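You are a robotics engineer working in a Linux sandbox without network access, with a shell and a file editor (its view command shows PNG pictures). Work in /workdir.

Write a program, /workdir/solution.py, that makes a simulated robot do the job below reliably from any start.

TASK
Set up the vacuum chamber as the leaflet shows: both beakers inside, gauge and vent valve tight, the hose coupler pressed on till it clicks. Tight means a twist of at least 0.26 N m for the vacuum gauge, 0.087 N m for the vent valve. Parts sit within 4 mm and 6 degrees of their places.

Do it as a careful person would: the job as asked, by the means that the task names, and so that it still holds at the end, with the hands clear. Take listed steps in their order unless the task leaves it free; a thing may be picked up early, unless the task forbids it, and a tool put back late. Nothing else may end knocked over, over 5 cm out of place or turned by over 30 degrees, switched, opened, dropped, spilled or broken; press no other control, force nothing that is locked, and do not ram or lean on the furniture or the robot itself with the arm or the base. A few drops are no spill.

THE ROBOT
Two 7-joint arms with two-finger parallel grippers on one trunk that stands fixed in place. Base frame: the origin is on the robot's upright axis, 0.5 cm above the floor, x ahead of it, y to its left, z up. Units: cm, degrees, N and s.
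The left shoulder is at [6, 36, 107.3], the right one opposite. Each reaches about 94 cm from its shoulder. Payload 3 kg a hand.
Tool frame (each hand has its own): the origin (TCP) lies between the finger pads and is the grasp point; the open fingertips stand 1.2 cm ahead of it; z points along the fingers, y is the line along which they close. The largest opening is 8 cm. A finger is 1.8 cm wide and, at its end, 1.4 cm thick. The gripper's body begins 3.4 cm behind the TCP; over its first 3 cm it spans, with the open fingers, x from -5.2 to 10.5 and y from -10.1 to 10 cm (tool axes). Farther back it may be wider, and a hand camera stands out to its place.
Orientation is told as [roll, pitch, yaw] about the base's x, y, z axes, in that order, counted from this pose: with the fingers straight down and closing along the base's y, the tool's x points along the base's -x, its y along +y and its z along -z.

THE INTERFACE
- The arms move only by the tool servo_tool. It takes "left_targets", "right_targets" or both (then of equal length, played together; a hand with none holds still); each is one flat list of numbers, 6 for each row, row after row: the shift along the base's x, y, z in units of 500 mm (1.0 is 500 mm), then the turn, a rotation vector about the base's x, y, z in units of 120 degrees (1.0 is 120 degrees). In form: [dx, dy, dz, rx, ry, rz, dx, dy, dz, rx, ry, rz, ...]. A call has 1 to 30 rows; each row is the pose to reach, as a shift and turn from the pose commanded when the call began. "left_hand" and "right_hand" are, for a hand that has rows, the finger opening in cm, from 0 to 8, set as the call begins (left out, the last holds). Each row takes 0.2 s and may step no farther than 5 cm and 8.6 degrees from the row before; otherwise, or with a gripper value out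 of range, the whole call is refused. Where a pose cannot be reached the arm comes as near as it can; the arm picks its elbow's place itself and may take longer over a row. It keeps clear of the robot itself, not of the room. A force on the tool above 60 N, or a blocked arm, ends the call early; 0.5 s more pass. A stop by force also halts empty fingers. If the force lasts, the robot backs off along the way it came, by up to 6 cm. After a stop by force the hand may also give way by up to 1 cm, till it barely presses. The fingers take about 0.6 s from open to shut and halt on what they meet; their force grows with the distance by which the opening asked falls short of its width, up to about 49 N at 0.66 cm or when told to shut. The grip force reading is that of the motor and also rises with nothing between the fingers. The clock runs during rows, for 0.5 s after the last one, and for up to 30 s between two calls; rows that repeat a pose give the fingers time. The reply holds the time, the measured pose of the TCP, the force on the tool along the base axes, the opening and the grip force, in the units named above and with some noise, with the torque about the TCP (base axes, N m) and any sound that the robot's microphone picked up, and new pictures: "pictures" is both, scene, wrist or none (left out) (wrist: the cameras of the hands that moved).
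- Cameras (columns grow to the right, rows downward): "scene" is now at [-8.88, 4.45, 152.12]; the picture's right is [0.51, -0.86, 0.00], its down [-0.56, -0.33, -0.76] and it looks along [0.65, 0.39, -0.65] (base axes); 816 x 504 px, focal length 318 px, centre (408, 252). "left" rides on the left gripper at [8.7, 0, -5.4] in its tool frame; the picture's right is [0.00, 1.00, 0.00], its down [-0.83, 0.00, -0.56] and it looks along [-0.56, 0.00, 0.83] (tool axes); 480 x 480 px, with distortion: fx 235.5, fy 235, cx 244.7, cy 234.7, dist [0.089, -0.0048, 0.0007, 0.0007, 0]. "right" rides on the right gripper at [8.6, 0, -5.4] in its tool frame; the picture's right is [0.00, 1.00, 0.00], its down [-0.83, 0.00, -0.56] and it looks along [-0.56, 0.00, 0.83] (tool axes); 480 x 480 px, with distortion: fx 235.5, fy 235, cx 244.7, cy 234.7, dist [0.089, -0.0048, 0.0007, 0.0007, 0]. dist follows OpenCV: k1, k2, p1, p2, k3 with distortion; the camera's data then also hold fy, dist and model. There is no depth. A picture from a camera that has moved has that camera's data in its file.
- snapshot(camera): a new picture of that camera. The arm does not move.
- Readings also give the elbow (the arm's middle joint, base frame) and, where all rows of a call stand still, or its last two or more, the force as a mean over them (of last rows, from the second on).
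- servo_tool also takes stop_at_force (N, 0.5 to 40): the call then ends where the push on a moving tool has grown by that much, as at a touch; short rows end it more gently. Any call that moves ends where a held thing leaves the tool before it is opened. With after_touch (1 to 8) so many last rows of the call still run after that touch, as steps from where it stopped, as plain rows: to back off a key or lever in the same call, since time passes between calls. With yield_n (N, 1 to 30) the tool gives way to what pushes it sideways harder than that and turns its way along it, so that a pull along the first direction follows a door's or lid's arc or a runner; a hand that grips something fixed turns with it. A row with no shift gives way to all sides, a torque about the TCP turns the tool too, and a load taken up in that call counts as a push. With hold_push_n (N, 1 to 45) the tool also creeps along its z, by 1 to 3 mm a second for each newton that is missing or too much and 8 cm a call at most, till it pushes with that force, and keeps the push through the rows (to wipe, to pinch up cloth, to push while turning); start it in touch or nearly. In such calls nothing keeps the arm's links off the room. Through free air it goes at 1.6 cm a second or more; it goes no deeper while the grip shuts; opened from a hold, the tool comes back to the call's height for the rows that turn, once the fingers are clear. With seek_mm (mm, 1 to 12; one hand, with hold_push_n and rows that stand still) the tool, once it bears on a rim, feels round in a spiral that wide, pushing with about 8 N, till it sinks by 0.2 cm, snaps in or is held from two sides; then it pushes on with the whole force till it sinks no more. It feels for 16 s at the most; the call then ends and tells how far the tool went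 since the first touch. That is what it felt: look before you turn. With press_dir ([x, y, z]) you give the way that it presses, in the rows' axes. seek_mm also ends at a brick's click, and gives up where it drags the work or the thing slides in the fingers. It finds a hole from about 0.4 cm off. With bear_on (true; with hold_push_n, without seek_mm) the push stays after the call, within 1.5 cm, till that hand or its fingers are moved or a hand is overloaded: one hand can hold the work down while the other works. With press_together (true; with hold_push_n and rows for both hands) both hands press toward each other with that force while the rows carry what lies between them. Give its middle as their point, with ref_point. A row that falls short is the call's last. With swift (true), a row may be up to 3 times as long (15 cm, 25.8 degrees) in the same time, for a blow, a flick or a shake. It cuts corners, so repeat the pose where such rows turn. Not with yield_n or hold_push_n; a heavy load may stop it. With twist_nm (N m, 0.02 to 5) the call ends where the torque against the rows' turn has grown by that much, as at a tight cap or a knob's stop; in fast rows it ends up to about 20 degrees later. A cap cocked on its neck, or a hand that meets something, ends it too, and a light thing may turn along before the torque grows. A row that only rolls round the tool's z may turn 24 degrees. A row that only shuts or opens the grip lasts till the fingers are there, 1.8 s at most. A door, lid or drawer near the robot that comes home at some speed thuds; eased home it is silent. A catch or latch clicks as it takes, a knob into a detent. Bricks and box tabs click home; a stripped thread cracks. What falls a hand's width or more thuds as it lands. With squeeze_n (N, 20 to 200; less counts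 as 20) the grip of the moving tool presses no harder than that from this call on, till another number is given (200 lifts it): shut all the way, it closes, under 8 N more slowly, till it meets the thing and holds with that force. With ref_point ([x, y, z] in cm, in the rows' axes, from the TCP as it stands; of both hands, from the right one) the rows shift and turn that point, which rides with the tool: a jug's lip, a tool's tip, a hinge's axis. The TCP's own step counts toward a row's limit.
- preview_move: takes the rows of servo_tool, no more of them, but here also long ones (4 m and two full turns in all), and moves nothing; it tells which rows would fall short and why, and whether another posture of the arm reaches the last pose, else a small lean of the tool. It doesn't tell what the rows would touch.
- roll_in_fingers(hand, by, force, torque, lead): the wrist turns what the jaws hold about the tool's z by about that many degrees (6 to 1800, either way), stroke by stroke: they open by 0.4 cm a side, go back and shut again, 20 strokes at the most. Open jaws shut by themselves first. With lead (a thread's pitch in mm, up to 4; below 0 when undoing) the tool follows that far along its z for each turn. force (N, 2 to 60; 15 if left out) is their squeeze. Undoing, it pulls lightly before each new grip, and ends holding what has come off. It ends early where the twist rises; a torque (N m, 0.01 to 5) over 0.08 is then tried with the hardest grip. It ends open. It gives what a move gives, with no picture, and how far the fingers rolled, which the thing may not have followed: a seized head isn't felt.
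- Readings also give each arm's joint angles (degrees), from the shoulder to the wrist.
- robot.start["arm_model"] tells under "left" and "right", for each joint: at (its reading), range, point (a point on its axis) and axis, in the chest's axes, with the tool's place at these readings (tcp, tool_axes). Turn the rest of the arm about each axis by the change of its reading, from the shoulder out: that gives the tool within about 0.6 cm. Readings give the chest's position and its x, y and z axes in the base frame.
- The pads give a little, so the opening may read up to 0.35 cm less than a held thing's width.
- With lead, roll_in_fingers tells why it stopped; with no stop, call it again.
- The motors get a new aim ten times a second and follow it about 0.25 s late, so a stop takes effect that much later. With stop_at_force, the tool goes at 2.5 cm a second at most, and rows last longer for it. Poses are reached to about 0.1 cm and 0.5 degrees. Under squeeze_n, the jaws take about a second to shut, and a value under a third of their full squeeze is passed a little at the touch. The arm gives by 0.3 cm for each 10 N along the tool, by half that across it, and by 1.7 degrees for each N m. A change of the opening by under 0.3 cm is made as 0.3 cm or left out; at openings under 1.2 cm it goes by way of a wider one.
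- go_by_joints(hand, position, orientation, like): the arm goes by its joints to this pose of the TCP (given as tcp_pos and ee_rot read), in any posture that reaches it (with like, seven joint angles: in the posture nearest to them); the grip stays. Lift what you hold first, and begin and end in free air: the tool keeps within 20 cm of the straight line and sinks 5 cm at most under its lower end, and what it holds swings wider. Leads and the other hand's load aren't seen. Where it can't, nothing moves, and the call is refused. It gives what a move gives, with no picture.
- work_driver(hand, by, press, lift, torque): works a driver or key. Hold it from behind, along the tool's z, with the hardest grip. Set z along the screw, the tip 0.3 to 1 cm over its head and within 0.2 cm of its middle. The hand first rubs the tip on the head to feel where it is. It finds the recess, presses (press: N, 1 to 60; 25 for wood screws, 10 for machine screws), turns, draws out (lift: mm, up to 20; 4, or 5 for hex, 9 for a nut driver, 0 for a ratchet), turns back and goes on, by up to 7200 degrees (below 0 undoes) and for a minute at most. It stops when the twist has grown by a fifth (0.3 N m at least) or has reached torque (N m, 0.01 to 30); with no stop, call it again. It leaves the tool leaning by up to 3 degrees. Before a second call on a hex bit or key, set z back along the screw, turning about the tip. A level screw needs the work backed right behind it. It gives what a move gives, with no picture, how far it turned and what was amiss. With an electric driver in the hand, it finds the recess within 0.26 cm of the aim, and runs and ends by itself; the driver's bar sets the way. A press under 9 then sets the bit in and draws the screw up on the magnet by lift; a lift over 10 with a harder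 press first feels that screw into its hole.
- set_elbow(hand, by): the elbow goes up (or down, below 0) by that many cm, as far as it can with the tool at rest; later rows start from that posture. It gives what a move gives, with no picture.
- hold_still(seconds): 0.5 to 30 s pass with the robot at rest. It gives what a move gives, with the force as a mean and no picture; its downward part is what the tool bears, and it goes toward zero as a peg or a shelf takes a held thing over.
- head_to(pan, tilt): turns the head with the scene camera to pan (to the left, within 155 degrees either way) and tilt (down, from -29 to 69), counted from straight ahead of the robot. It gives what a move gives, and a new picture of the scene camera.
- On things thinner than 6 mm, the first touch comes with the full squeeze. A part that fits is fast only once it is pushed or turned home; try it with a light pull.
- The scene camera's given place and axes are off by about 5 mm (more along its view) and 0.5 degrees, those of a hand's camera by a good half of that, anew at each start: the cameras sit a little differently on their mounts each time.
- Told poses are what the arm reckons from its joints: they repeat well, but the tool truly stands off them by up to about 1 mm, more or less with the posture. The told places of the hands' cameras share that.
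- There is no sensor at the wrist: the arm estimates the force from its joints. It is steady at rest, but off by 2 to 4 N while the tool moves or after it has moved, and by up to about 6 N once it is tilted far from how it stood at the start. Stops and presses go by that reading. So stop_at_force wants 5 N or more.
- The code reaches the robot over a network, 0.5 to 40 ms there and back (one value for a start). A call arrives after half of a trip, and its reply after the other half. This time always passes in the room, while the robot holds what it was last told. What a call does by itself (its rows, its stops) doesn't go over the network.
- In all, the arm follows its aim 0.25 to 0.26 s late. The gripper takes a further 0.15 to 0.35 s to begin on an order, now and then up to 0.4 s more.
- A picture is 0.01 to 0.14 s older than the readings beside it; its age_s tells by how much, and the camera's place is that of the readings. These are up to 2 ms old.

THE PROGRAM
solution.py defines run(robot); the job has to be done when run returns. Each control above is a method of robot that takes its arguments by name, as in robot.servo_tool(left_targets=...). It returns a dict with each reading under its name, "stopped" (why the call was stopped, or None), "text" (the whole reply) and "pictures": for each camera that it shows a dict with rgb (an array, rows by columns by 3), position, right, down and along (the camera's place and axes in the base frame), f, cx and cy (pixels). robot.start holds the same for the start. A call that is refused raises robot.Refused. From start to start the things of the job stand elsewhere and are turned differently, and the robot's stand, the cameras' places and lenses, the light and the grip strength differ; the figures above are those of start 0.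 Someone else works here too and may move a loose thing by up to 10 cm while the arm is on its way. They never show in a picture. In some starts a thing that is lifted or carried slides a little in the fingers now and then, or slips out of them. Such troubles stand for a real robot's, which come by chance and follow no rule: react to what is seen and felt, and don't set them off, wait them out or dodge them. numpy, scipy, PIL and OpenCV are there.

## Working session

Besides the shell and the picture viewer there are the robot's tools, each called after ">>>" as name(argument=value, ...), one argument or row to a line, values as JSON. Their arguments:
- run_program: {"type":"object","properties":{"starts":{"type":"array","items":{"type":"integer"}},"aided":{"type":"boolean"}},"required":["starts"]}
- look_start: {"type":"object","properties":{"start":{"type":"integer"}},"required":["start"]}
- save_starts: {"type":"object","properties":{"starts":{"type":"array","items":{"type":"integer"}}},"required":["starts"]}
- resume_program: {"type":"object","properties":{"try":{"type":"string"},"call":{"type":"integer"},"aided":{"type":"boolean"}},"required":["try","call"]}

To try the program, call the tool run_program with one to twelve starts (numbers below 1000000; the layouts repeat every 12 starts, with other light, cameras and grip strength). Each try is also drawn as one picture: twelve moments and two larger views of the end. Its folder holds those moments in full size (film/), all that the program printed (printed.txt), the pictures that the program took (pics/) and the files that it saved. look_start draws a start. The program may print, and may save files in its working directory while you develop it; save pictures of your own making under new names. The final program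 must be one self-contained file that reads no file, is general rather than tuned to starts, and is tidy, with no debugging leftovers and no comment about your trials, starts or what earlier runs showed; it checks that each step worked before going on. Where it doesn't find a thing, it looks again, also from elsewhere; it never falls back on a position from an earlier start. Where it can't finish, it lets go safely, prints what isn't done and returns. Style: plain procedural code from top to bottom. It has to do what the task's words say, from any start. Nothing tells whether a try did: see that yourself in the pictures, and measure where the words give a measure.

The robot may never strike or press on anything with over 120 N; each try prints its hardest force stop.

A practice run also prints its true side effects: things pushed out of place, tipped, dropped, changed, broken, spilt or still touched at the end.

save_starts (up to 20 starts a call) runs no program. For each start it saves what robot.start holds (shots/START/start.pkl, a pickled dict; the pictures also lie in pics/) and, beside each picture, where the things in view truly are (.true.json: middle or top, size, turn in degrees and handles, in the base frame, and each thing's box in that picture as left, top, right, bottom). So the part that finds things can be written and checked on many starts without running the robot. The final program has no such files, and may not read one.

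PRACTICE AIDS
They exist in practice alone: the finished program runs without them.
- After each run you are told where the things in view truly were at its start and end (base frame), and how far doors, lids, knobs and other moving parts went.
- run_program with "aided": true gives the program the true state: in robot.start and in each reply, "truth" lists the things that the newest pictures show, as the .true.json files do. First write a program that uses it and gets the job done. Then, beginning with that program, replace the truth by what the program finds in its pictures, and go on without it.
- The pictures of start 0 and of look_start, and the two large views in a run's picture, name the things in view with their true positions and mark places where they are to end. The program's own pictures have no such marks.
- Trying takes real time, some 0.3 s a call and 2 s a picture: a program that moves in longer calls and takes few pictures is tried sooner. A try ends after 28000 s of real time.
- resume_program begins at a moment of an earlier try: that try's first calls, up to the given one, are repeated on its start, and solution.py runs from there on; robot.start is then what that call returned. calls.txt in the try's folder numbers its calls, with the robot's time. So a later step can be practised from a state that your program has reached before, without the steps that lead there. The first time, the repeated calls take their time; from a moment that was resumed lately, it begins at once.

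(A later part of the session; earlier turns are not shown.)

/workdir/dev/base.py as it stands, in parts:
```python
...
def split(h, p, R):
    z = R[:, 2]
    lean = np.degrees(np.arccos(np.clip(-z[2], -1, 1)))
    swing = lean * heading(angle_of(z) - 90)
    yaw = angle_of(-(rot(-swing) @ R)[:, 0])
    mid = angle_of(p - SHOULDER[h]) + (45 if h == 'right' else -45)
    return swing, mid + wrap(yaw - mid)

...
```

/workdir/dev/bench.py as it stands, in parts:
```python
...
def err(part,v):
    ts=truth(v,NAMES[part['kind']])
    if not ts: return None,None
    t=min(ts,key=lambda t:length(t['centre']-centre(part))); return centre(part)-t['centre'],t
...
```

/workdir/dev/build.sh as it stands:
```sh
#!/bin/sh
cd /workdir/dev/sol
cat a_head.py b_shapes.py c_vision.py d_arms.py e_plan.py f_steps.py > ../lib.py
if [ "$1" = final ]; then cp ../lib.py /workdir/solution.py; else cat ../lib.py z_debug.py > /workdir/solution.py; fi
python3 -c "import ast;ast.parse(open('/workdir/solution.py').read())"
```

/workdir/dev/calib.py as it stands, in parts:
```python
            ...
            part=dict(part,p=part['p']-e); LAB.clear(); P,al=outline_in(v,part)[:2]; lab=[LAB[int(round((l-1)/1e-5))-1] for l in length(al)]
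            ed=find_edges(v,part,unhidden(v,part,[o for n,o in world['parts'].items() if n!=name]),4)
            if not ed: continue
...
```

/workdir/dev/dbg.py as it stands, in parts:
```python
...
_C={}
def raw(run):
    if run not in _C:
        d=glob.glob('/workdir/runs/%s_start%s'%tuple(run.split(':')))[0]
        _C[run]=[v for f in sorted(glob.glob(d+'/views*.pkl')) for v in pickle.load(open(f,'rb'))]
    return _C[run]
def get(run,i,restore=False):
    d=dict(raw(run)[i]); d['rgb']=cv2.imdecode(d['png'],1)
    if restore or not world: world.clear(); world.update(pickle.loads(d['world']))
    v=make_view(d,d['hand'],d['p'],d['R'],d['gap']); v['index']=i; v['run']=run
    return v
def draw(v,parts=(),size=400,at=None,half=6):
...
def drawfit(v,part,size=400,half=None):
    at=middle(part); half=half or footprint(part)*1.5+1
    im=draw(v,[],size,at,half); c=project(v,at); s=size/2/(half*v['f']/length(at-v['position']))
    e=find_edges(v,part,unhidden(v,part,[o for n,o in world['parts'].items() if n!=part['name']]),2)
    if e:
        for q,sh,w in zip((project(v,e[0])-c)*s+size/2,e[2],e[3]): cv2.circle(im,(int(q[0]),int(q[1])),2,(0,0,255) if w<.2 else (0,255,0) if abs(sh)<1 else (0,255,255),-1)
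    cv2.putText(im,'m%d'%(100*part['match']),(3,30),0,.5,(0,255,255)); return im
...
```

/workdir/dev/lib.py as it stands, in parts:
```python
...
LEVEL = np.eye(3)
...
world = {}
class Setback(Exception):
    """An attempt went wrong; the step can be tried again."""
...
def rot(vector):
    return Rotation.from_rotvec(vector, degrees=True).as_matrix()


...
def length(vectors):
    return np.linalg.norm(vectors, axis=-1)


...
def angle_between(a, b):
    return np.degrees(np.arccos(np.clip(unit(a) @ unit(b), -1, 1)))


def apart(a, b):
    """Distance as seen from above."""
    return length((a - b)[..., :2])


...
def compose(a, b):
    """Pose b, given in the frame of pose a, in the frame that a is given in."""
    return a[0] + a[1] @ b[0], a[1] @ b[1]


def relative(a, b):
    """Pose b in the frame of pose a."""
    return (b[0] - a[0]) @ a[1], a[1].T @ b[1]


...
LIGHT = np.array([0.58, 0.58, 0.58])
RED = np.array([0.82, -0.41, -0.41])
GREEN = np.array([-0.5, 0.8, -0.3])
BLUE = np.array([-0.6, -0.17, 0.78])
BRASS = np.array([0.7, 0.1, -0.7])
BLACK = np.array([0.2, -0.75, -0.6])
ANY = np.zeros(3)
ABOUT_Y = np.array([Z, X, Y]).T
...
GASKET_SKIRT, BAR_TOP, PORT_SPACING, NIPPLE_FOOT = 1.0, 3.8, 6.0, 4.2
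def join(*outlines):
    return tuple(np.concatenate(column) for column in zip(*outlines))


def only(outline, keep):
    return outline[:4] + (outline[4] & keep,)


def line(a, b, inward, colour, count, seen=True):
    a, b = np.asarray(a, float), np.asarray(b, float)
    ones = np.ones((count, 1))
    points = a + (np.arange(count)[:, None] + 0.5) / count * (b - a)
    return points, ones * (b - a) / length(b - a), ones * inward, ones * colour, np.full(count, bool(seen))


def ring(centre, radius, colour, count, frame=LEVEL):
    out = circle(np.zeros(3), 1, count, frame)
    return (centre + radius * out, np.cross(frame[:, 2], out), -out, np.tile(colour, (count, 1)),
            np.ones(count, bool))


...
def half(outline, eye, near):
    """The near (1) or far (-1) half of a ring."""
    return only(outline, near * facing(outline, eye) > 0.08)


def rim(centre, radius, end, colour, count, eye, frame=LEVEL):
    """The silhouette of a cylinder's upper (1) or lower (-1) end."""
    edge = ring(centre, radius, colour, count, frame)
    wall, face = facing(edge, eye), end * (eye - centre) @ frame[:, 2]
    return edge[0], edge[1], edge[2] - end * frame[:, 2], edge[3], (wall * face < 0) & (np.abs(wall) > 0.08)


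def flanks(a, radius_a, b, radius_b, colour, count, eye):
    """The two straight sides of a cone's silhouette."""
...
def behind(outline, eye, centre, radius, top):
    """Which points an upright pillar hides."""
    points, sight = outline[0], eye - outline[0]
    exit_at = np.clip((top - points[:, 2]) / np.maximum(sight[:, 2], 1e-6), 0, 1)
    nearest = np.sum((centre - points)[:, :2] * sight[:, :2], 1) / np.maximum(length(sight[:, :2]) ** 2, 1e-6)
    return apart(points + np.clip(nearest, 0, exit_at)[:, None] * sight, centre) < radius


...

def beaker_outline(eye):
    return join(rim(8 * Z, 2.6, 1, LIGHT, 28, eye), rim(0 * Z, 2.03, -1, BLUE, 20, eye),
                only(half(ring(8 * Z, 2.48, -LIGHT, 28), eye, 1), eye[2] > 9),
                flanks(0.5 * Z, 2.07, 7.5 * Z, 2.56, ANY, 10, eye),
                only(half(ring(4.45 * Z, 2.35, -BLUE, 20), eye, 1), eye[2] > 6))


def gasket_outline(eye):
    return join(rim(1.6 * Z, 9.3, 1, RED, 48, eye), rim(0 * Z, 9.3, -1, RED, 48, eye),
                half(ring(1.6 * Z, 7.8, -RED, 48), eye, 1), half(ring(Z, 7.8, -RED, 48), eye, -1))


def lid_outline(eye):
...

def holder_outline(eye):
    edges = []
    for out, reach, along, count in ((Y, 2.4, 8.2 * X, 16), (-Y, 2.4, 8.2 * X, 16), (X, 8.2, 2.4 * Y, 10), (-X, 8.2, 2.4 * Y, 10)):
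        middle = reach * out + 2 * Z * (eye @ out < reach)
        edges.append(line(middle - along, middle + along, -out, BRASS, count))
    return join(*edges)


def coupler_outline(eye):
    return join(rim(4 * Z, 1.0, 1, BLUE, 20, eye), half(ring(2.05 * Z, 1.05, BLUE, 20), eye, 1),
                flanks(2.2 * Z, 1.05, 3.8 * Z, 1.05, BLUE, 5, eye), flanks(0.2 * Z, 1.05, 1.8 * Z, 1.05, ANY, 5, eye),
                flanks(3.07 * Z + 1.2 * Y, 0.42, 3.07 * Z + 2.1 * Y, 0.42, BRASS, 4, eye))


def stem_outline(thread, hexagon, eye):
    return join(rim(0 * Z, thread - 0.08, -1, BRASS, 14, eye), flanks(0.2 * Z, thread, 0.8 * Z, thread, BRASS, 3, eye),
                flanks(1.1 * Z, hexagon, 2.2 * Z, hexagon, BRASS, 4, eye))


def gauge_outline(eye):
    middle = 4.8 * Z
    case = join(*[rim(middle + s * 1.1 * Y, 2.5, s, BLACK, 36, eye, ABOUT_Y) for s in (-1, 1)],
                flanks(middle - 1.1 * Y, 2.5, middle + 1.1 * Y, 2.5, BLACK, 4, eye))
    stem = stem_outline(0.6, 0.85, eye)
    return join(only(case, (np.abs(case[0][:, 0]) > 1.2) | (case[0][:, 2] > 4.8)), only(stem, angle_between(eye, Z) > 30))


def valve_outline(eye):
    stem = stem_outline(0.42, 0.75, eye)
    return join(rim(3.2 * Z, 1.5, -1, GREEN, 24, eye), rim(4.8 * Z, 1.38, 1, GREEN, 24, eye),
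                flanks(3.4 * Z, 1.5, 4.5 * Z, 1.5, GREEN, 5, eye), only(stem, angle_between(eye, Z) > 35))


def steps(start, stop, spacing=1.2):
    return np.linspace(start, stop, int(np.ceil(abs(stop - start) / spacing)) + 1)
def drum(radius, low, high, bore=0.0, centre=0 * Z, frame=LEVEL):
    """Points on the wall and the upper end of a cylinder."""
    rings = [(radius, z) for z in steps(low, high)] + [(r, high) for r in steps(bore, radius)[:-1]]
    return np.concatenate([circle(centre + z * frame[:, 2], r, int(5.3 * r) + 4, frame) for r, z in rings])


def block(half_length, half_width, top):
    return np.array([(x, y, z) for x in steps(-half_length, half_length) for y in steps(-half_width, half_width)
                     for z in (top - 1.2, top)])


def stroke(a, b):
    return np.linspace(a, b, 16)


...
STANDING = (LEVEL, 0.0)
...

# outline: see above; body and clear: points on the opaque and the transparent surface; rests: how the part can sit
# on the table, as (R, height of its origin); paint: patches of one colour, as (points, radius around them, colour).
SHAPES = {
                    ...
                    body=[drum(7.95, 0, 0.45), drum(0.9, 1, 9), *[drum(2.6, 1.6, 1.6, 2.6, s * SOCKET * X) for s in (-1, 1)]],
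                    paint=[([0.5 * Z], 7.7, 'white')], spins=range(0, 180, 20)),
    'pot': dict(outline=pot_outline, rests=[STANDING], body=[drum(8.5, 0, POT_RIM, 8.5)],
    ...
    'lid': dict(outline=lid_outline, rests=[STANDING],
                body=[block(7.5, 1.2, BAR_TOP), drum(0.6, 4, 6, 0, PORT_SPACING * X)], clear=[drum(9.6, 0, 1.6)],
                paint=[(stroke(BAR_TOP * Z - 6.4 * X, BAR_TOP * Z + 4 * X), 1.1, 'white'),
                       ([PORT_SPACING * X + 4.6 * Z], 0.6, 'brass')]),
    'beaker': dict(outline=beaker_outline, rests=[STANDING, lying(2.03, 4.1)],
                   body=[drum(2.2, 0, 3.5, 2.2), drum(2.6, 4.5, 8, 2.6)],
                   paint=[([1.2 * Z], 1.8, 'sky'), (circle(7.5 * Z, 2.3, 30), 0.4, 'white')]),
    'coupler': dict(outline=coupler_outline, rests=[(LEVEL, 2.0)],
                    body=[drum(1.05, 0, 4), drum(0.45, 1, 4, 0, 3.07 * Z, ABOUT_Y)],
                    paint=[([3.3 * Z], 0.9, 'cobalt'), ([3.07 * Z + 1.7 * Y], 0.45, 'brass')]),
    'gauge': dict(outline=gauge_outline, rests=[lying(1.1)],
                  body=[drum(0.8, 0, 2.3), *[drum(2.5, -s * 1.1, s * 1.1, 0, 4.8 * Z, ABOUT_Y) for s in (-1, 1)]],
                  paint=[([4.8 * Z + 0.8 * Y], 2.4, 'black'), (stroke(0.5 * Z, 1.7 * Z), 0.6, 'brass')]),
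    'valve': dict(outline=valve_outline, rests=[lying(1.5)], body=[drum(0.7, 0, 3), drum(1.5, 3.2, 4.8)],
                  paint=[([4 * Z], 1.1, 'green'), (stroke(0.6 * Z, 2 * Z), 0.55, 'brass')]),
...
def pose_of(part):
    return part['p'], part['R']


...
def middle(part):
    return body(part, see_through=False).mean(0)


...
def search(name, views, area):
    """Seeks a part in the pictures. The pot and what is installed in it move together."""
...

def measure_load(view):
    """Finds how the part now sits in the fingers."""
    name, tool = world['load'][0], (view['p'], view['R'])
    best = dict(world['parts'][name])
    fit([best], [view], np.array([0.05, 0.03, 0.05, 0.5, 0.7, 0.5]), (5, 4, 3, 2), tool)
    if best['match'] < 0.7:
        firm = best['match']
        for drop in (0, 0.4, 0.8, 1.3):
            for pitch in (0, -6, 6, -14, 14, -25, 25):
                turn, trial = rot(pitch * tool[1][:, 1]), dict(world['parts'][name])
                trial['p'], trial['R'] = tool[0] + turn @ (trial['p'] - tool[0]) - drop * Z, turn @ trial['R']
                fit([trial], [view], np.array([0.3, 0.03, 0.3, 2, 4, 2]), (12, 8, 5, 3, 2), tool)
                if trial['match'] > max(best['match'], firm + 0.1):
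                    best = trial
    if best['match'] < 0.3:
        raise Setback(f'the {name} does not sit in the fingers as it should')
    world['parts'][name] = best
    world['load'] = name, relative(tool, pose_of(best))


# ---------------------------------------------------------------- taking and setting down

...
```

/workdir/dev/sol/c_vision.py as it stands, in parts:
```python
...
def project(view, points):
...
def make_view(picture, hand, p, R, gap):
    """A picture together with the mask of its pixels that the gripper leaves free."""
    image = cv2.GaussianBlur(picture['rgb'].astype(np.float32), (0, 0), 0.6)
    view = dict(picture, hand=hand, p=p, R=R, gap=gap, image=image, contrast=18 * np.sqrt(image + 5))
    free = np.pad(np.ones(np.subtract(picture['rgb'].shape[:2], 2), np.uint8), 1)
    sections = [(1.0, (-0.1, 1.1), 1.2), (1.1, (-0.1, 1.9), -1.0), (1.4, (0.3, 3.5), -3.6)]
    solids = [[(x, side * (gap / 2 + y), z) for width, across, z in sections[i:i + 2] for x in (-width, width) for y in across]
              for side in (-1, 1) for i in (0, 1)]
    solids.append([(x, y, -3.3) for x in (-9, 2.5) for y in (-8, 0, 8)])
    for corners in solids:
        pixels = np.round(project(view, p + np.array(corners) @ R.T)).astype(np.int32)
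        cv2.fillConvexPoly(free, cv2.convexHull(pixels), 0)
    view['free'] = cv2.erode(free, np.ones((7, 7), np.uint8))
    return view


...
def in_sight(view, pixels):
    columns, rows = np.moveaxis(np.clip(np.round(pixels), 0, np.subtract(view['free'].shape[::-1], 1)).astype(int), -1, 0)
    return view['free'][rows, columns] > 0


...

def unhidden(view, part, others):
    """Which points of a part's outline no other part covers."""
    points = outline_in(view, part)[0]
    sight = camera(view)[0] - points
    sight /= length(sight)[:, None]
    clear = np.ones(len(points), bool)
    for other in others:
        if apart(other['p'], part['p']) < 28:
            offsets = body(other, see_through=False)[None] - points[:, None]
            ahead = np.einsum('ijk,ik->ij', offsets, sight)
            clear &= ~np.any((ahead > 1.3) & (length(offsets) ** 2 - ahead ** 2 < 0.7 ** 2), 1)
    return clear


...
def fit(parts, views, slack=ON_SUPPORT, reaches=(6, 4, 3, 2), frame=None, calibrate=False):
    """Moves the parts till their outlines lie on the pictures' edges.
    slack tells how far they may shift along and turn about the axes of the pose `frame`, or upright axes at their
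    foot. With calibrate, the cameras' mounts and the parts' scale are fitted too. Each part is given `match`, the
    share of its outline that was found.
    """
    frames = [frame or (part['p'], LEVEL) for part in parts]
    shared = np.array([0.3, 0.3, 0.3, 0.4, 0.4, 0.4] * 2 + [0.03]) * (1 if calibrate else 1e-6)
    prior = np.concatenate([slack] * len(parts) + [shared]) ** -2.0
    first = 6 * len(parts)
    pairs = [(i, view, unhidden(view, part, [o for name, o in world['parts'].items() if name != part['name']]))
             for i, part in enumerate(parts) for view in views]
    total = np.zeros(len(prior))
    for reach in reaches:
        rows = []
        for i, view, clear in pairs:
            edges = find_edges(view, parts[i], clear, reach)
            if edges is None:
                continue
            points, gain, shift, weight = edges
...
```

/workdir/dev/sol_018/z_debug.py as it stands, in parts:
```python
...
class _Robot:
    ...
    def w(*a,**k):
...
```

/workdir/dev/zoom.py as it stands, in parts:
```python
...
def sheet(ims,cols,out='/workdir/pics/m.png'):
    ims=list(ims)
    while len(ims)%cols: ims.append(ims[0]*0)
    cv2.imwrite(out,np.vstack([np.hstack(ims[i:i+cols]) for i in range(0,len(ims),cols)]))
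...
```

```bash
cd /workdir/dev; python3 - <<'E'
from dbg import *
ims=[]
for run in ('018:56','018:50','018:52'):
    n=len(raw(run))
    c=0
    for i in range(n-1,40,-1):
        v=get(run,i,True); g=world['parts']['gauge']
        eye=(v['position']-middle(g))@g['R']
        if eye[1]<-6 and in_sight(v,project(v,middle(g))) and length(eye)<26:
            ims.append(draw(v,[g],320,middle(g),5)); c+=1
            if c==3: break
for run,i in (('018:56',76),('018:56',77),('018:56',87),('018:56',88),('018:56',98),('018:56',99)):
    v=get(run,i,True); g=world['parts'][world['load'][0]]
    ims.append(draw(v,[g],320,middle(g),5))
sheet(ims,5)
E
```

```text
(no output)
```

View /workdir/pics/m.png

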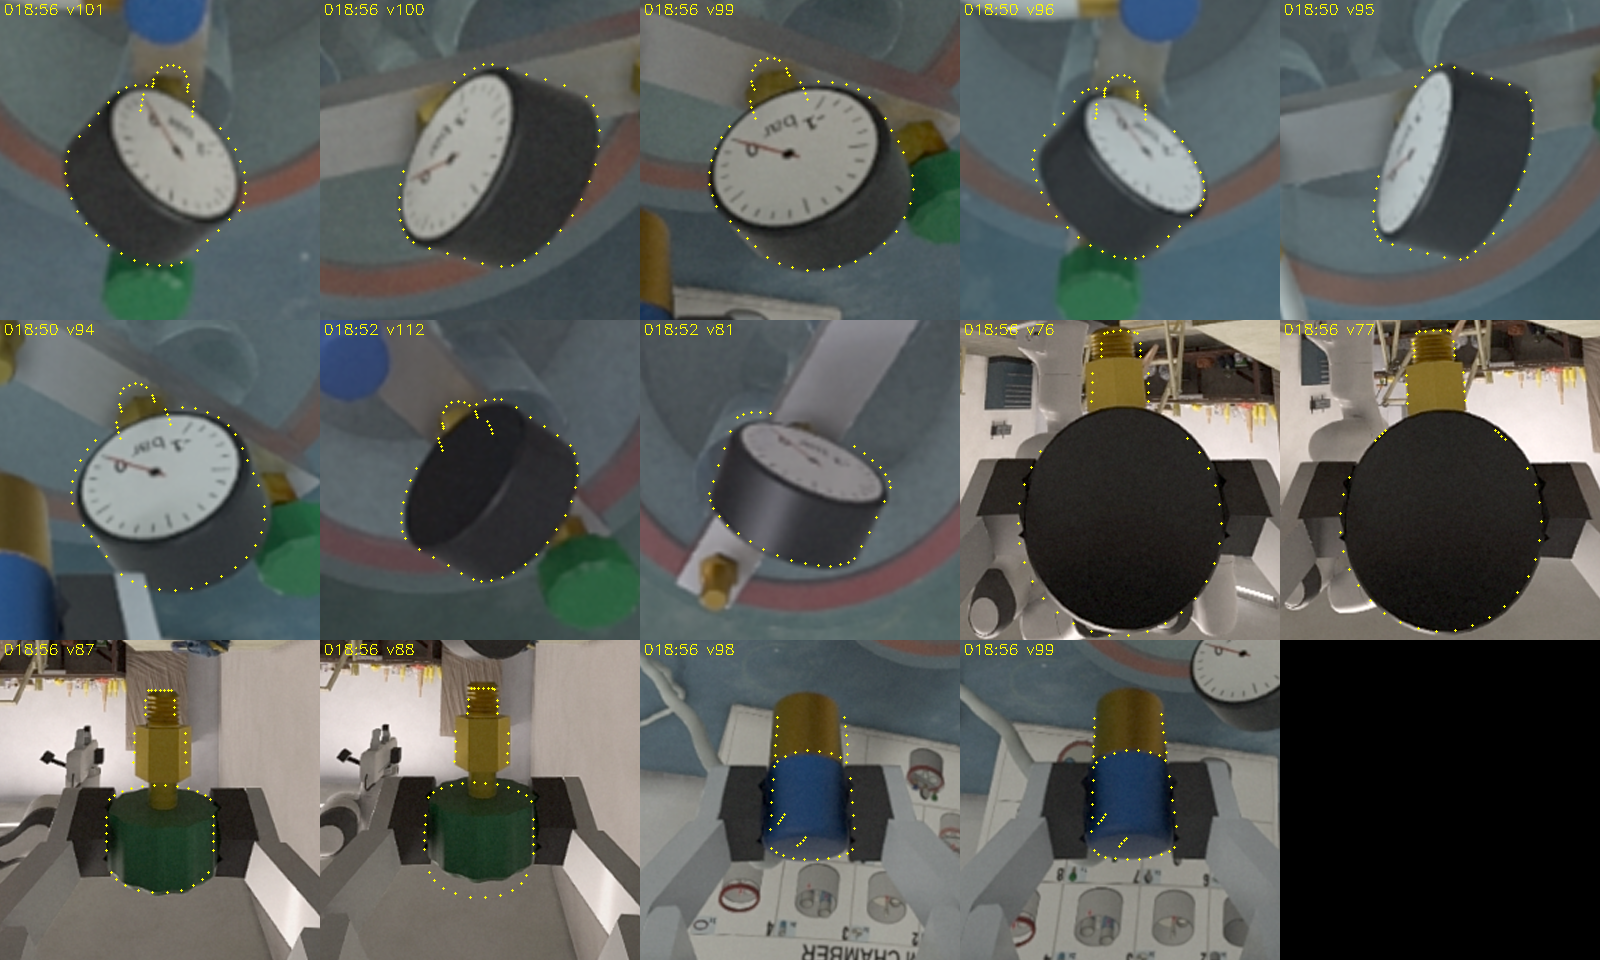

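```bash
cd /workdir/dev; cat > tr <<'E'
#!/bin/sh
# tr run start from to
awk -v a=$3 -v b=$4 '$1+0>=a && $1+0<=b' /workdir/runs/$1_start$2/trace.txt | sed "s/ ([0-9]*)//; s/, /,/g; s/'//g; s/stopped in //; s/: /:/g" | cut -c1-${5:-150}
E
chmod +x tr; ./tr 018 56 351 362; echo; ./tr 018 56 493 504; for s in 49 50 52; do ./lg 018 $s | grep -E "twist_tight" | head -8; done
```

```text
351 807.5 l n20  p[65.87,22.5,92.61] r[0.4,-0.2,-3.2] F[-0.3,0.7,2.0] T[0.02,0.02,0.06] g6.44 
352 809.0 l n5  p[65.83,22.51,92.57] r[0.3,-0.1,32.8] F[-0.2,1.1,2.2] T[-0.02,-0.03,0.03] g6.44 
353 811.9 l n8 {squeeze_n:200,left_hand:0.0} p[65.85,22.48,92.59] r[0.2,-0.2,32.7] F[0.5,0.5,2.4] T[-0.1,-0.01,0.0] g2.18 
354 812.8 l n2  p[65.85,22.48,92.59] r[0.2,-0.2,32.7] F[-2.0,1.7,8.4] T[-0.1,0.05,0.0] g2.18 
355 820.7 l n29 {twist_nm:0.35} p[65.86,22.45,92.57] r[0.1,-0.3,-9.1] F[0.7,-0.5,7.7] T[-0.13,0.26,0.27] g2.18 
356 825.8 l n28 {twist_nm:0.35} p[65.86,22.5,92.56] r[0.1,-0.3,-31.2] F[0.0,0.6,3.1] T[0.13,-0.01,0.01] g2.18 row 17 
357 826.6 l n2  p[65.86,22.49,92.56] r[0.2,-0.3,-31.2] F[-4.1,2.2,15.8] T[0.13,0.17,0.03] g2.18 
358 827.4 l n1  p[65.86,22.5,92.56] r[0.2,-0.4,-31.5] F[-4.6,1.9,15.5] T[0.13,0.09,0.42] g2.18 
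359 828.1 l n1  p[65.86,22.5,92.56] r[0.2,-0.4,-31.6] F[-4.5,1.4,15.5] T[0.12,0.09,0.74] g2.18 
360 829.0 l n2  p[65.86,22.5,92.56] r[0.2,-0.4,-31.6] F[-0.5,0.6,3.0] T[0.11,-0.06,0.06] g2.18 
361 829.7 l n1  p[65.86,22.49,92.56] r[0.2,-0.4,-31.5] F[-1.2,3.1,3.0] T[0.13,-0.02,0.05] g2.18 
362 831.6 l n5 {left_hand:6.4} p[65.87,22.45,92.57] r[0.2,-0.4,-31.5] F[0.1,0.3,2.4] T[0.18,0.06,0.1] g6.36 

493 1099.9 l n14  p[65.88,28.55,91.01] r[0.0,0.2,-38.8] F[0.9,0.8,2.0] T[0.02,0.07,0.04] g3.81 
494 1102.4 l n8 {squeeze_n:200,left_hand:0.0} p[65.86,28.6,91.04] r[0.1,0.2,-38.9] F[-0.2,1.4,3.4] T[0.0,0.15,0.01] g2.89 
495 1103.3 l n2  p[65.86,28.59,91.04] r[0.1,0.2,-38.9] F[-1.5,1.8,9.4] T[0.01,0.2,0.0] g2.89 
496 1109.6 l n29 {twist_nm:0.35} p[65.88,28.6,91.02] r[0.0,0.1,-81.0] F[-0.9,0.1,8.9] T[0.05,0.17,-0.01] g2.89 
497 1116.9 l n28 {twist_nm:0.35} p[65.88,28.58,91.01] r[0.0,0.1,-122.6] F[-2.0,0.6,9.0] T[0.01,0.06,0.11] g2.89 
498 1117.8 l n11 {twist_nm:0.35} p[65.91,28.6,91.01] r[0.0,0.1,-122.9] F[0.5,0.8,2.1] T[0.01,-0.09,-0.02] g2.89 row 2 (
499 1118.7 l n2  p[65.91,28.6,91.01] r[0.0,0.2,-122.9] F[-3.7,2.8,15.6] T[0.01,0.06,-0.01] g2.89 
500 1119.4 l n1  p[65.91,28.6,91.01] r[0.0,0.2,-123.5] F[-3.9,2.7,15.3] T[-0.06,0.02,0.37] g2.89 
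501 1120.1 l n1  p[65.92,28.6,91.01] r[0.0,0.2,-123.5] F[-3.8,2.3,15.5] T[-0.02,0.03,0.54] g2.89 
502 1121.0 l n2  p[65.92,28.6,91.01] r[0.0,0.2,-123.4] F[-0.1,0.8,2.1] T[-0.02,-0.09,0.09] g2.89 
503 1121.7 l n1  p[65.9,28.6,91.01] r[0.1,0.2,-123.4] F[2.7,0.6,1.6] T[-0.04,-0.13,0.09] g2.89 
504 1123.6 l n5 {left_hand:3.8} p[65.86,28.6,91.0] r[0.1,0.2,-123.4] F[0.1,0.6,1.0] T[-0.03,-0.09,0.07] g3.89 
 314 735 twist_tight -> False
 321 742 twist_tight -> False
 329 749 twist_tight -> True
 341 696 twist_tight -> False
 356 717 twist_tight -> False
 411 864 twist_tight -> True
 514 1070 twist_tight -> False
 547 1155 twist_tight -> True
 340 809 twist_tight -> False
 347 818 twist_tight -> True
 536 1233 twist_tight -> True
```

```bash
cd /workdir/dev; cat > ed.py <<'E'
def sub(f,*pairs):
    p='/workdir/dev/sol/'+f+'.py'; s=open(p).read()
    for a,b in zip(pairs[::2],pairs[1::2]):
        assert s.count(a)==1,(f,s.count(a),a); s=s.replace(a,b)
    open(p,'w').write(s)
def func(f,name,text):
    import re
    p='/workdir/dev/sol/'+f+'.py'; s=open(p).read()
    m=re.search(r'^def %s\(.*?(?=^\n\n|\Z)'%name,s,re.S|re.M); assert m,name
    end=m.end()+(2 if not text.strip() else 0)
    open(p,'w').write(s[:m.start()]+(text.strip('\n')+'\n' if text.strip() else '')+s[end:])
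E
python3 - <<'E'
from ed import *
func('b_shapes','beaker_outline','''
def beaker_outline(eye):
    return join(rim(8 * Z, 2.66, 1, LIGHT, 28, eye), rim(0 * Z, 1.93, -1, ANY, 20, eye),
                only(half(ring(8 * Z, 2.43, -LIGHT, 28), eye, 1), eye[2] > 9),
                flanks(0.5 * Z, 2.09, 7.5 * Z, 2.58, ANY, 10, eye),
                only(half(ring(4.45 * Z, 2.33, -BLUE, 20), eye, 1), eye[2] > 6))
''')
func('b_shapes','gasket_outline','''
def gasket_outline(eye):
    return join(rim(1.6 * Z, 9.24, 1, RED, 48, eye), rim(0 * Z, 9.24, -1, RED, 48, eye),
                half(ring(1.6 * Z, 7.8, -RED, 48), eye, 1), half(ring(1.15 * Z, 7.8, -RED, 48), eye, -1))
''')
func('b_shapes','holder_outline','''
def holder_outline(eye):
    edges = []
    for axis, reach, along, count in ((Y, 2.4, 8.2 * X, 16), (X, 8.2, 2.4 * Y, 10)):
        for out in (axis, -axis):
            middle = reach * out + 2 * Z * (eye @ out < reach)
            edges.append(line(middle - along, middle + along, -out, BRASS, count))
    return join(*edges)
''')
func('b_shapes','coupler_outline','''
def coupler_outline(eye):
    barb = flanks(3.07 * Z + 1.2 * Y, 0.42, 3.07 * Z + 2.1 * Y, 0.42, BRASS, 4, eye)
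    return join(rim(4 * Z, 1.0, 1, BLUE, 20, eye), half(ring(2.15 * Z, 1.05, BLUE, 20), eye, 1),
                flanks(2.3 * Z, 1.03, 3.8 * Z, 1.03, BLUE, 5, eye), flanks(0.2 * Z, 1.02, 1.9 * Z, 1.02, ANY, 5, eye),
                rim(0.03 * Z, 1.0, -1, ANY, 14, eye), only(barb, ~behind(barb, eye, 0 * Z, 1.1, 4)))
''')
func('b_shapes','stem_outline','''
def stem_outline(thread, hexagon, eye):
    return join(rim(0.09 * Z, thread - 0.08, -1, BRASS, 14, eye),
                flanks(0.2 * Z, thread, 0.8 * Z, thread, BRASS, 3, eye),
                flanks(1.1 * Z, hexagon, 2.2 * Z, hexagon, BRASS, 4, eye))
''')
func('b_shapes','gauge_outline','''
def gauge_outline(eye):
    middle = 4.8 * Z
    case = join(*[rim(middle + s * 1.08 * Y, 2.47, s, BLACK, 36, eye, ABOUT_Y) for s in (-1, 1)],
                flanks(middle - 1.1 * Y, 2.47, middle + 1.1 * Y, 2.47, BLACK, 4, eye))
    return join(only(case, (np.abs(case[0][:, 0]) > 1.2) | (case[0][:, 2] > 4.8)),
                only(stem_outline(0.6, 0.87, eye), angle_between(eye, Z) > 45))
''')
func('b_shapes','valve_outline','''
def valve_outline(eye):
    slant = angle_between(eye, Z)
    return join(rim(3.25 * Z, 1.46, -1, GREEN, 24, eye), rim(4.77 * Z, 1.38, 1, GREEN, 24, eye),
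                flanks(3.4 * Z, 1.5, 4.5 * Z, 1.5, GREEN, 5, eye), only(stem_outline(0.39, 0.74, eye), slant > 35),
                only(flanks(2.6 * Z, 0.36, 3.0 * Z, 0.36, BRASS, 2, eye), 60 < slant < 110))
''')
func('b_shapes','lying','''
def lying(height, rise=0.0, roll=0.0):
    """A rest with the part's axis along x and, before it is rolled, its y upward."""
    return rot(-rise * Y) @ rot(roll * X) @ np.array([Y, Z, X]).T, height
''')
sub('b_shapes',
"lying(2.03, 4.1)","lying(2.0, 4.4)",
"rests=[(LEVEL, 2.0)],","rests=[STANDING, (LEVEL, 2.0), lying(1.05, 0, 90), lying(1.05, 0, -90)],",
"rests=[lying(1.1)],","rests=[lying(1.1), lying(1.1, 0, 180), lying(0.5, 24, 90)],",
"paint=[([4.8 * Z + 0.8 * Y], 2.4, 'black'), (stroke(0.5 * Z, 1.7 * Z), 0.6, 'brass')]),",
"""paint=[([4.8 * Z + 0.8 * Y], 2.4, 'black'), ([4.8 * Z - 1.1 * Y - 0.6 * X], 2.0, 'white'),
                         (stroke(0.5 * Z, 1.7 * Z), 0.6, 'brass')]),""",
"rests=[lying(1.5)], body=[drum(0.7, 0, 3), drum(1.5, 3.2, 4.8)],","rests=[lying(1.5), lying(0.42, 18), lying(4.8, -90)],\n                  body=[drum(0.7, 0, 3), drum(1.5, 3.2, 4.8)],",
"spins=range(0, 180, 20)","spins=(0, -20, 20, -40, 40, -60, 60, -80, 80)",
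"0.6, 'brass')]),\n    'beaker'","0.6, 'brass')], spins=(0, -8, 8, -16, 16)),\n    'beaker'",
)
sub('c_vision',
"""    view = dict(picture, hand=hand, p=p, R=R, gap=gap, image=image, contrast=18 * np.sqrt(image + 5))
""","""    held = {name: dict(world['parts'][name]) for name in (world['load'] or ())[:1]}
    view = dict(picture, hand=hand, p=p, R=R, gap=gap, held=held, image=image, contrast=18 * np.sqrt(image + 5))
""",
"""def unhidden(view, part, others):""","""def unhidden(view, part):""",
"""    for other in others:
        if apart(other['p'], part['p']) < 28:""","""    for name, other in {**world['parts'], **view['held']}.items():
        if name != part['name'] and apart(other['p'], part['p']) < 28:""",
"""    pairs = [(i, view, unhidden(view, part, [o for name, o in world['parts'].items() if name != part['name']]))
             for i, part in enumerate(parts) for view in views]""","""    pairs = [(i, view, unhidden(view, part)) for i, part in enumerate(parts) for view in views]""",
)
E
sed -i "s/unhidden(v,part,\[o for n,o in world\['parts'\].items() if n!=part\['name'\]\])/unhidden(v,part)/; s/unhidden(v,part,\[o for n,o in world\['parts'\].items() if n!=name\])/unhidden(v,part)/" dbg.py calib.py
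python3 - <<'E'
s=open('/workdir/dev/dbg.py').read()
s=s.replace("v['index']=i; v['run']=run","v['index']=i; v['run']=run; w=pickle.loads(d['world']); v['held']={n:w['parts'][n] for n in (w['load'] or ())[:1]}")
open('/workdir/dev/dbg.py','w').write(s)
E
./build.sh; python3 bench.py; python3 calib.py beaker gasket gauge valve coupler lid pot carrier
```

```text
 carrier 85 [0.59 0.67 0.74 0.85] neg [0.21 0.28 0.36] xy [0.07 0.11 0.15] 58[39] 48[39] 52[41]
     pot 85 [0.6  0.61 0.72 0.88] neg [0.15 0.24 0.32] xy [0.08 0.14 0.23] 52[18] 52[17] 57[54]
  beaker 65 [0.71 0.79 0.82 0.9 ] neg [0.19 0.28 0.38] xy [0.08 0.15 0.22] 58[27] 55[39] 58[34]
  gasket 40 [0.   0.09 0.61 0.8 ] neg [0.03 0.05 0.28] xy [0.07 0.15 0.21] 52[57] 58[52] 56[60]
     lid 91 [0.56 0.64 0.72 0.84] neg [0.17 0.28 0.41] xy [0.07 0.14 0.24] 50[72] 54[117] 54[118]
   gauge 45 [0.58 0.62 0.66 0.8 ] neg [0.14 0.24 0.28] xy [0.06 0.11 0.19] 58[65] 49[71] 58[61]
   valve 22 [0.74 0.74 0.82 0.86] neg [0.05 0.13 0.25] xy [0.08 0.18 0.26] 57[92] 57[90] 52[89]
 coupler 7 [0.79 0.81 0.84 0.89] neg [0.12 0.27 0.32] xy [0.08 0.17 0.18] 56[96] 50[96] 50[91]

beaker : O1.93@0.00 -0.05~0.09(99%)  O2.33@4.45 -0.00~0.06(64%)  O2.43@8.00 +0.00~0.07(99%)  O2.66@8.00 -0.01~0.07(97%)  |0.5-7.5 -0.00~0.08(99%)  
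beaker HELD: O1.93@0.00 -0.03~0.07(100%)  O2.33@4.45 +0.03~0.04(98%)  O2.43@8.00 +0.03~0.05(100%)  O2.66@8.00 -0.07~0.06(53%)  |0.5-7.5 +0.00~0.06(100%)  
carrier : O0.90@9.00 +0.02~0.07(99%)  O2.22@1.60 -0.00~0.07(96%)  O2.63@1.60 -0.01~0.07(98%)  O7.95@0.00 +0.09~0.30(83%)  O7.95@0.45 -0.00~0.09(95%)  |3.0-6.5 -0.02~0.08(99%)  |7.4-8.8 -0.00~0.07(99%)  
carrier HELD: O0.90@9.00 +0.04~0.10(100%)  O2.22@1.60 -0.03~0.07(100%)  O2.63@1.60 -0.03~0.07(99%)  O7.95@0.45 -0.06~0.05(94%)  |3.0-6.5 -0.00~0.06(100%)  
coupler : -4 -0.01~0.09(91%)  O1.00@0.03 +0.02~0.07(100%)  O1.00@4.00 +0.01~0.07(99%)  O1.05@2.15 +0.03~0.06(100%)  |0.2-1.9 +0.02~0.12(100%)  |2.3-3.8 +0.00~0.09(100%)  
coupler HELD: O1.00@0.03 +0.05~0.09(100%)  O1.00@4.00 -0.01~0.08(100%)  O1.05@2.15 +0.03~0.06(100%)  |0.2-1.9 -0.01~0.17(100%)  
gasket : O7.80@1.15 -0.05~0.15(97%)  O7.80@1.60 -0.01~0.06(99%)  O9.24@0.00 +0.00~0.08(99%)  O9.24@1.60 +0.00~0.06(99%)  
gasket HELD: O9.24@0.00 +0.02~0.02(100%)  
gauge : -4 +0.01~0.08(96%)  O0.52@0.09 -0.01~0.08(98%)  O2.47@-1.08 +0.01~0.09(92%)  O2.47@1.08 +0.01~0.08(97%)  |0.2-0.8 +0.01~0.12(97%)  |1.1-2.2 -0.04~0.13(96%)  
gauge HELD: O0.52@0.09 +0.00~0.03(100%)  O2.47@-1.08 +0.08~0.07(100%)  O2.47@1.08 -0.04~0.08(94%)  |0.2-0.8 +0.01~0.04(100%)  |1.1-2.2 +0.02~0.04(100%)  
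lid : -20 -0.01~0.05(99%)  -5 -0.01~0.06(99%)  O0.44@6.00 +0.00~0.07(99%)  O0.52@3.80 +0.03~0.07(99%)  O0.70@3.80 +0.02~0.07(99%)  O9.60@0.60 +0.02~0.11(95%)  O9.60@1.60 +0.04~0.09(84%)  |4.6-5.8 -0.02~0.10(99%)  
lid HELD: -20 -0.03~0.09(92%)  -5 +0.03~0.04(100%)  O0.44@6.00 -0.03~0.04(100%)  O0.52@3.80 +0.03~0.08(100%)  O0.70@3.80 +0.00~0.08(100%)  O9.60@1.60 +0.00~0.07(82%)  |4.6-5.8 -0.05~0.09(100%)  
pot : O8.25@10.50 -0.03~0.07(86%)  O8.60@10.50 -0.02~0.07(75%)  |1.0-9.0 -0.02~0.10(93%)  
valve : O0.31@0.09 -0.02~0.10(99%)  O1.38@4.77 -0.02~0.09(99%)  O1.46@3.25 +0.00~0.10(90%)  |0.2-0.8 -0.01~0.09(98%)  |1.1-2.2 +0.00~0.10(95%)  |2.6-3.0 -0.05~0.10(91%)  |3.4-4.5 -0.00~0.09(99%)  
valve HELD: O0.31@0.09 +0.04~0.09(100%)  O1.38@4.77 +0.02~0.07(100%)  O1.46@3.25 +0.01~0.07(64%)  |0.2-0.8 +0.02~0.09(100%)  |1.1-2.2 -0.03~0.09(100%)  |2.6-3.0 +0.00~0.04(100%)  
```

```bash
cd /workdir/dev; python3 dbg.py 400 018:52/57,58/gasket/lid 018:58/52/gasket/lid 018:56/60/gasket/lid; ./lg 018 52 | grep -A9 "take -> gap 2.[34]" | head -12 | cut -c1-170
```

```text
 178 406 take -> gap 2.4 hold [0.68 0. 3.12] [-0.52 -167.8 -0.06]
 181 413 measure_load -> v55 hold [0.73 0.04 3.08] [0.24 -167.98 -0.15] lid c[52.28 22.76 92.89] y-101 t0.1 m80 | err [0.08 -0.04 0.09] y-102.0 t0
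 181 413 refit -> False v[55] gasket c[64.9 20.14 84.45] y0 t0.4 m69 | err [0. 0.04 -0.05] y-78.0 t0
 185 421 refit -> False v[56, 57] gasket c[64.9 20.14 84.45] y0 t0.4 m69 | err [0. 0.04 -0.05] y-78.0 t0
 185 421 search -> False gasket c[64.9 20.14 84.45] y0 t0.4 m69 | err [0. 0.04 -0.05] y-78.0 t0
 189 431 search -> False gasket c[64.9 20.14 84.45] y0 t0.4 m69 | err [0. 0.04 -0.05] y-78.0 t0
 189 431 place_part RAISED the gasket is not where it was
 189 431 recover lid
 192 440 ! stopped in row 17 (left hand): the force on the tool changed by as muc [73.45, 51.26, 80.89] F [-0.4, -0.8, -13.5] Tz -0.12
 194 448 place_part lid
--
 207 475 take -> gap 2.37 hold [-0.01 0.05 3.23] [0.19 -179.92 -0.26]
```

View /workdir/pics/m.png

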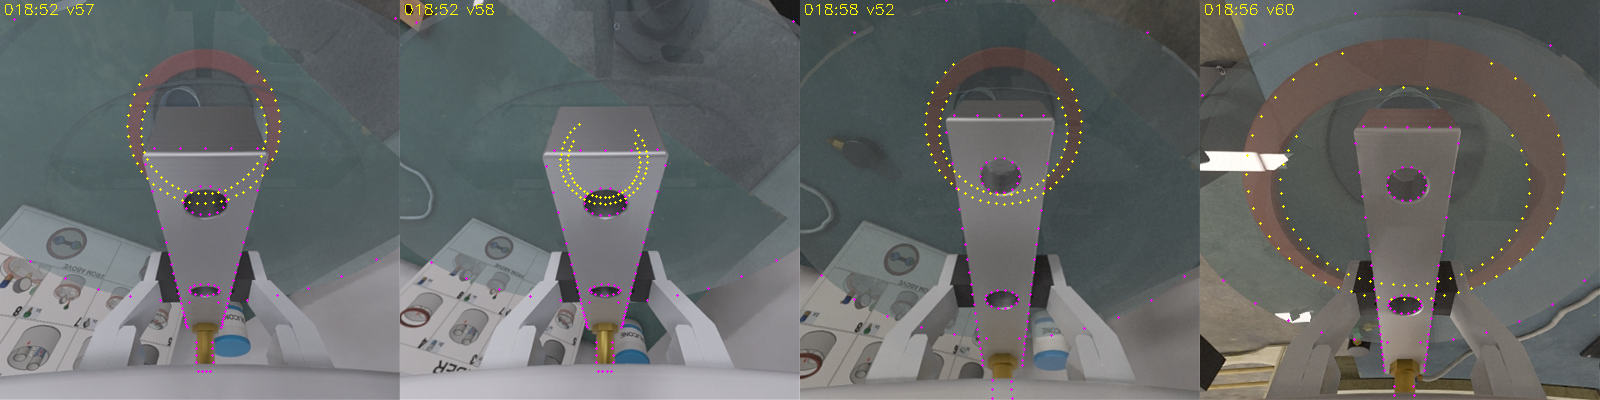

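```bash
cd /workdir/dev; python3 - <<'E'
from ed import *
sub('b_shapes',
"""body=[block(7.5, 1.2, BAR_TOP), drum(0.6, 4, 6, 0, PORT_SPACING * X)], clear=[drum(9.6, 0, 1.6)],""",
"""body=[block(7.1, 0.7, BAR_TOP - 0.4), drum(0.5, 4, 6, 0, PORT_SPACING * X)],
                clear=[drum(9.6, 0, 1.6), block(7.5, 1.2, BAR_TOP)],""",
"""# outline: see above; body and clear: points on the opaque and the transparent surface; rests: how the part can sit
# on the table, as (R, height of its origin); paint: patches of one colour, as (points, radius around them, colour).""",
"""# outline: see above; body: points of the surface that hide what is behind them; clear: further points of the surface;
# rests: how the part can sit on the table, as (R, height of its origin); spins: turns about its axis to try in a fit;
# paint: patches of one colour, as (points, radius around them, colour).""")
func('f_steps','measure_load','''
def measure_load(view):
    """Finds whether the part has slid or tipped in the fingers, and by how much."""
    name, tool = world['load'][0], (view['p'], view['R'])
    part, best, best_merit = world['parts'][name], None, -1
    firm, slid, tipped = np.array([[0.02, 0.02, 0.02, 0.2, 0.1, 0.2], [0.3, 0.03, 0.3, 0.5, 0.2, 0.5], [0.3, 0.03, 0.3, 2, 3, 2]])
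    guesses = [(0, 0, firm, 0)] + [(drop, 0, slid, 0.04) for drop in (0, 0.5, 1, 1.6)]
    guesses += [(drop, pitch, tipped, 0.14) for drop in (0, 0.6, 1.3) for pitch in (0, -8, 8, -20, 20)]
    for drop, pitch, slack, doubt in guesses:
        if best_merit < 0.9 - doubt:
            turn = rot(pitch * tool[1][:, 1])
            trial = dict(part, p=tool[0] + turn @ (part['p'] - tool[0]) - drop * Z, R=turn @ part['R'])
            fit([trial], [view], slack, (12, 8, 5, 3, 2) if doubt else (4, 3, 2), tool)
            if trial['match'] - doubt > best_merit:
                best, best_merit = trial, trial['match'] - doubt
    if best['match'] < 0.3:
        raise Setback(f'the {name} does not sit in the fingers as it should')
    world['parts'][name] = view['held'][name] = best
    world['parts'][name] = dict(best)
    world['load'] = name, relative(tool, pose_of(best))
''')
E
./build.sh; cat > hb.py <<'E'
from bench import *
import dbg
R=defaultdict(list)
for d in sorted(glob.glob('../runs/%s_start*'%sys.argv[1])):
    run=sys.argv[1]+':'+d.split('start')[1]; prev=None
    for i in range(14,len(raw(run))):
        r=raw(run)[i]; w=pickle.loads(r['world']); load=w['load'] and w['load'][0]
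        if load:
            v=get(run,i,True)
            if load!=prev: hold=w['load'][1]
            part=world['parts'][load]; part['p'],part['R']=compose((r['p'],r['R']),hold); world['load']=load,hold
            e0,t=err(part,r); t0=angle_between(part['R'][:,2],Z)
            try: measure_load(v)
            except Setback: print(run,i,load,'FAIL')
            new=world['parts'][load]; hold=world['load'][1]; e,t=err(new,r)
            if e is not None:
                dt=t['tilt']-angle_between(new['R'][:,2],Z); R[part['kind']].append((np.hypot(*e0[:2]),np.hypot(*e[:2]),abs(e[2]),abs(dt),new['match']))
                if np.hypot(*e[:2])>.22 or abs(e[2])>.22 or abs(dt)>2.5: print(run,i,part['kind'],'before',e0@r['R'],'after',e@r['R'],'tilt %.0f>%.0f true %d'%(t0,t['tilt']-dt,t['tilt']),'m%d'%(100*new['match']))
        prev=load
    dbg._C.clear()
for k,A in R.items(): print(k,len(A),'med',np.median(A,0),'90',np.percentile(A,90,0),'min m %.2f'%np.min(A,0)[-1])
E
python3 hb.py 018
```

```text
018:48 48 gasket before [ 0.59 -0.07  0.05] after [-0.05 -0.04  0.53] tilt 0>2 true 0 m70
018:48 49 gasket before [-0.12 -0.08  0.58] after [-0.13 -0.09  0.56] tilt 3>3 true 1 m67
018:52 18 carrier before [ 0.02  0.   -0.22] after [-0.    0.01 -0.22] tilt 0>0 true 0 m87
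018:52 48 gasket before [ 0.28 -0.17 -0.04] after [-0.07 -0.13  0.4 ] tilt 0>2 true 0 m62
018:52 49 gasket before [-0.14 -0.03  0.48] after [-0.16 -0.03  0.47] tilt 1>1 true 1 m66
018:52 72 gauge before [-0.13 -0.03 -0.02] after [-0.54 -0.03  0.53] tilt 90>90 true 90 m50
018:54 72 gasket before [-0.49 -0.03  0.24] after [-0.23 -0.03  0.39] tilt 0>0 true 3 m65
018:54 73 gasket before [-0.47 -0.04  0.36] after [-0.15 -0.04  0.51] tilt 1>1 true 2 m68
018:54 113 valve before [ 0.39 -0.01 -0.85] after [ 0.17  0.01 -0.31] tilt 90>88 true 88 m76
018:54 117 valve before [ 0.66 -0.05 -1.1 ] after [ 0.42 -0.   -0.52] tilt 0>21 true 8 m59
018:54 118 valve before [ 0.46  0.03 -0.6 ] after [ 0.46  0.02 -0.6 ] tilt 21>21 true 8 m57
018:56 98 coupler before [-0.06 -0.   -0.03] after [-0.09 -0.09 -0.03] tilt 0>3 true 0 m73
018:58 43 gasket before [ 0.28 -0.15  0.11] after [-0.07 -0.14  0.56] tilt 0>3 true 3 m56
018:58 44 gasket before [-0.19 -0.1   0.53] after [-0.19 -0.1   0.53] tilt 3>3 true 3 m62
018:59 22 carrier before [ 0.01 -0.02 -0.24] after [ 0.   -0.01 -0.25] tilt 0>0 true 1 m87
018:59 23 carrier before [-0.02  0.03 -0.3 ] after [-0.04  0.03 -0.32] tilt 0>0 true 1 m88
carrier 22 med [0.06 0.06 0.14 0.31 0.89] 90 [0.11 0.09 0.22 0.59 0.91] min m 0.85
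beaker 47 med [0.08 0.07 0.07 0.25 0.74] 90 [0.12 0.14 0.13 0.65 0.81] min m 0.59
gasket 18 med [0.19 0.13 0.18 0.45 0.67] 90 [0.52 0.19 0.54 2.13 0.75] min m 0.57
lid 29 med [0.09 0.08 0.06 0.25 0.85] 90 [0.13 0.13 0.1  0.47 0.88] min m 0.74
gauge 30 med [0.09 0.11 0.03 0.5  0.73] 90 [0.16 0.16 0.09 1.28 0.81] min m 0.50
valve 16 med [0.1  0.07 0.07 0.38 0.73] 90 [0.51 0.42 0.1  6.96 0.79] min m 0.55
coupler 9 med [0.1  0.12 0.05 0.67 0.79] 90 [0.15 0.18 0.12 1.88 0.81] min m 0.73
```

```bash
cd /workdir/dev; cat > v3.py <<'E'
from bench import *
ims=[]
for a in sys.argv[1:]:
    run,i=a.split('/'); v=get(run,int(i),True); n=world['load'][0]; p0=dict(world['parts'][n]); measure_load(v); p=world['parts'][n]
    e,t=err(p0,v); pt=dict(p0,p=p0['p']-e)
    big=p['kind'] in('gasket','lid','carrier')
    ims.append(draw(v,[p,pt],400,None if big else middle(p),5))
sheet(ims,4)
E
python3 v3.py 018:48/48 018:52/48 018:54/72 018:58/43 018:52/72 018:54/113 018:54/117 018:56/98
```

```text
(no output)
```

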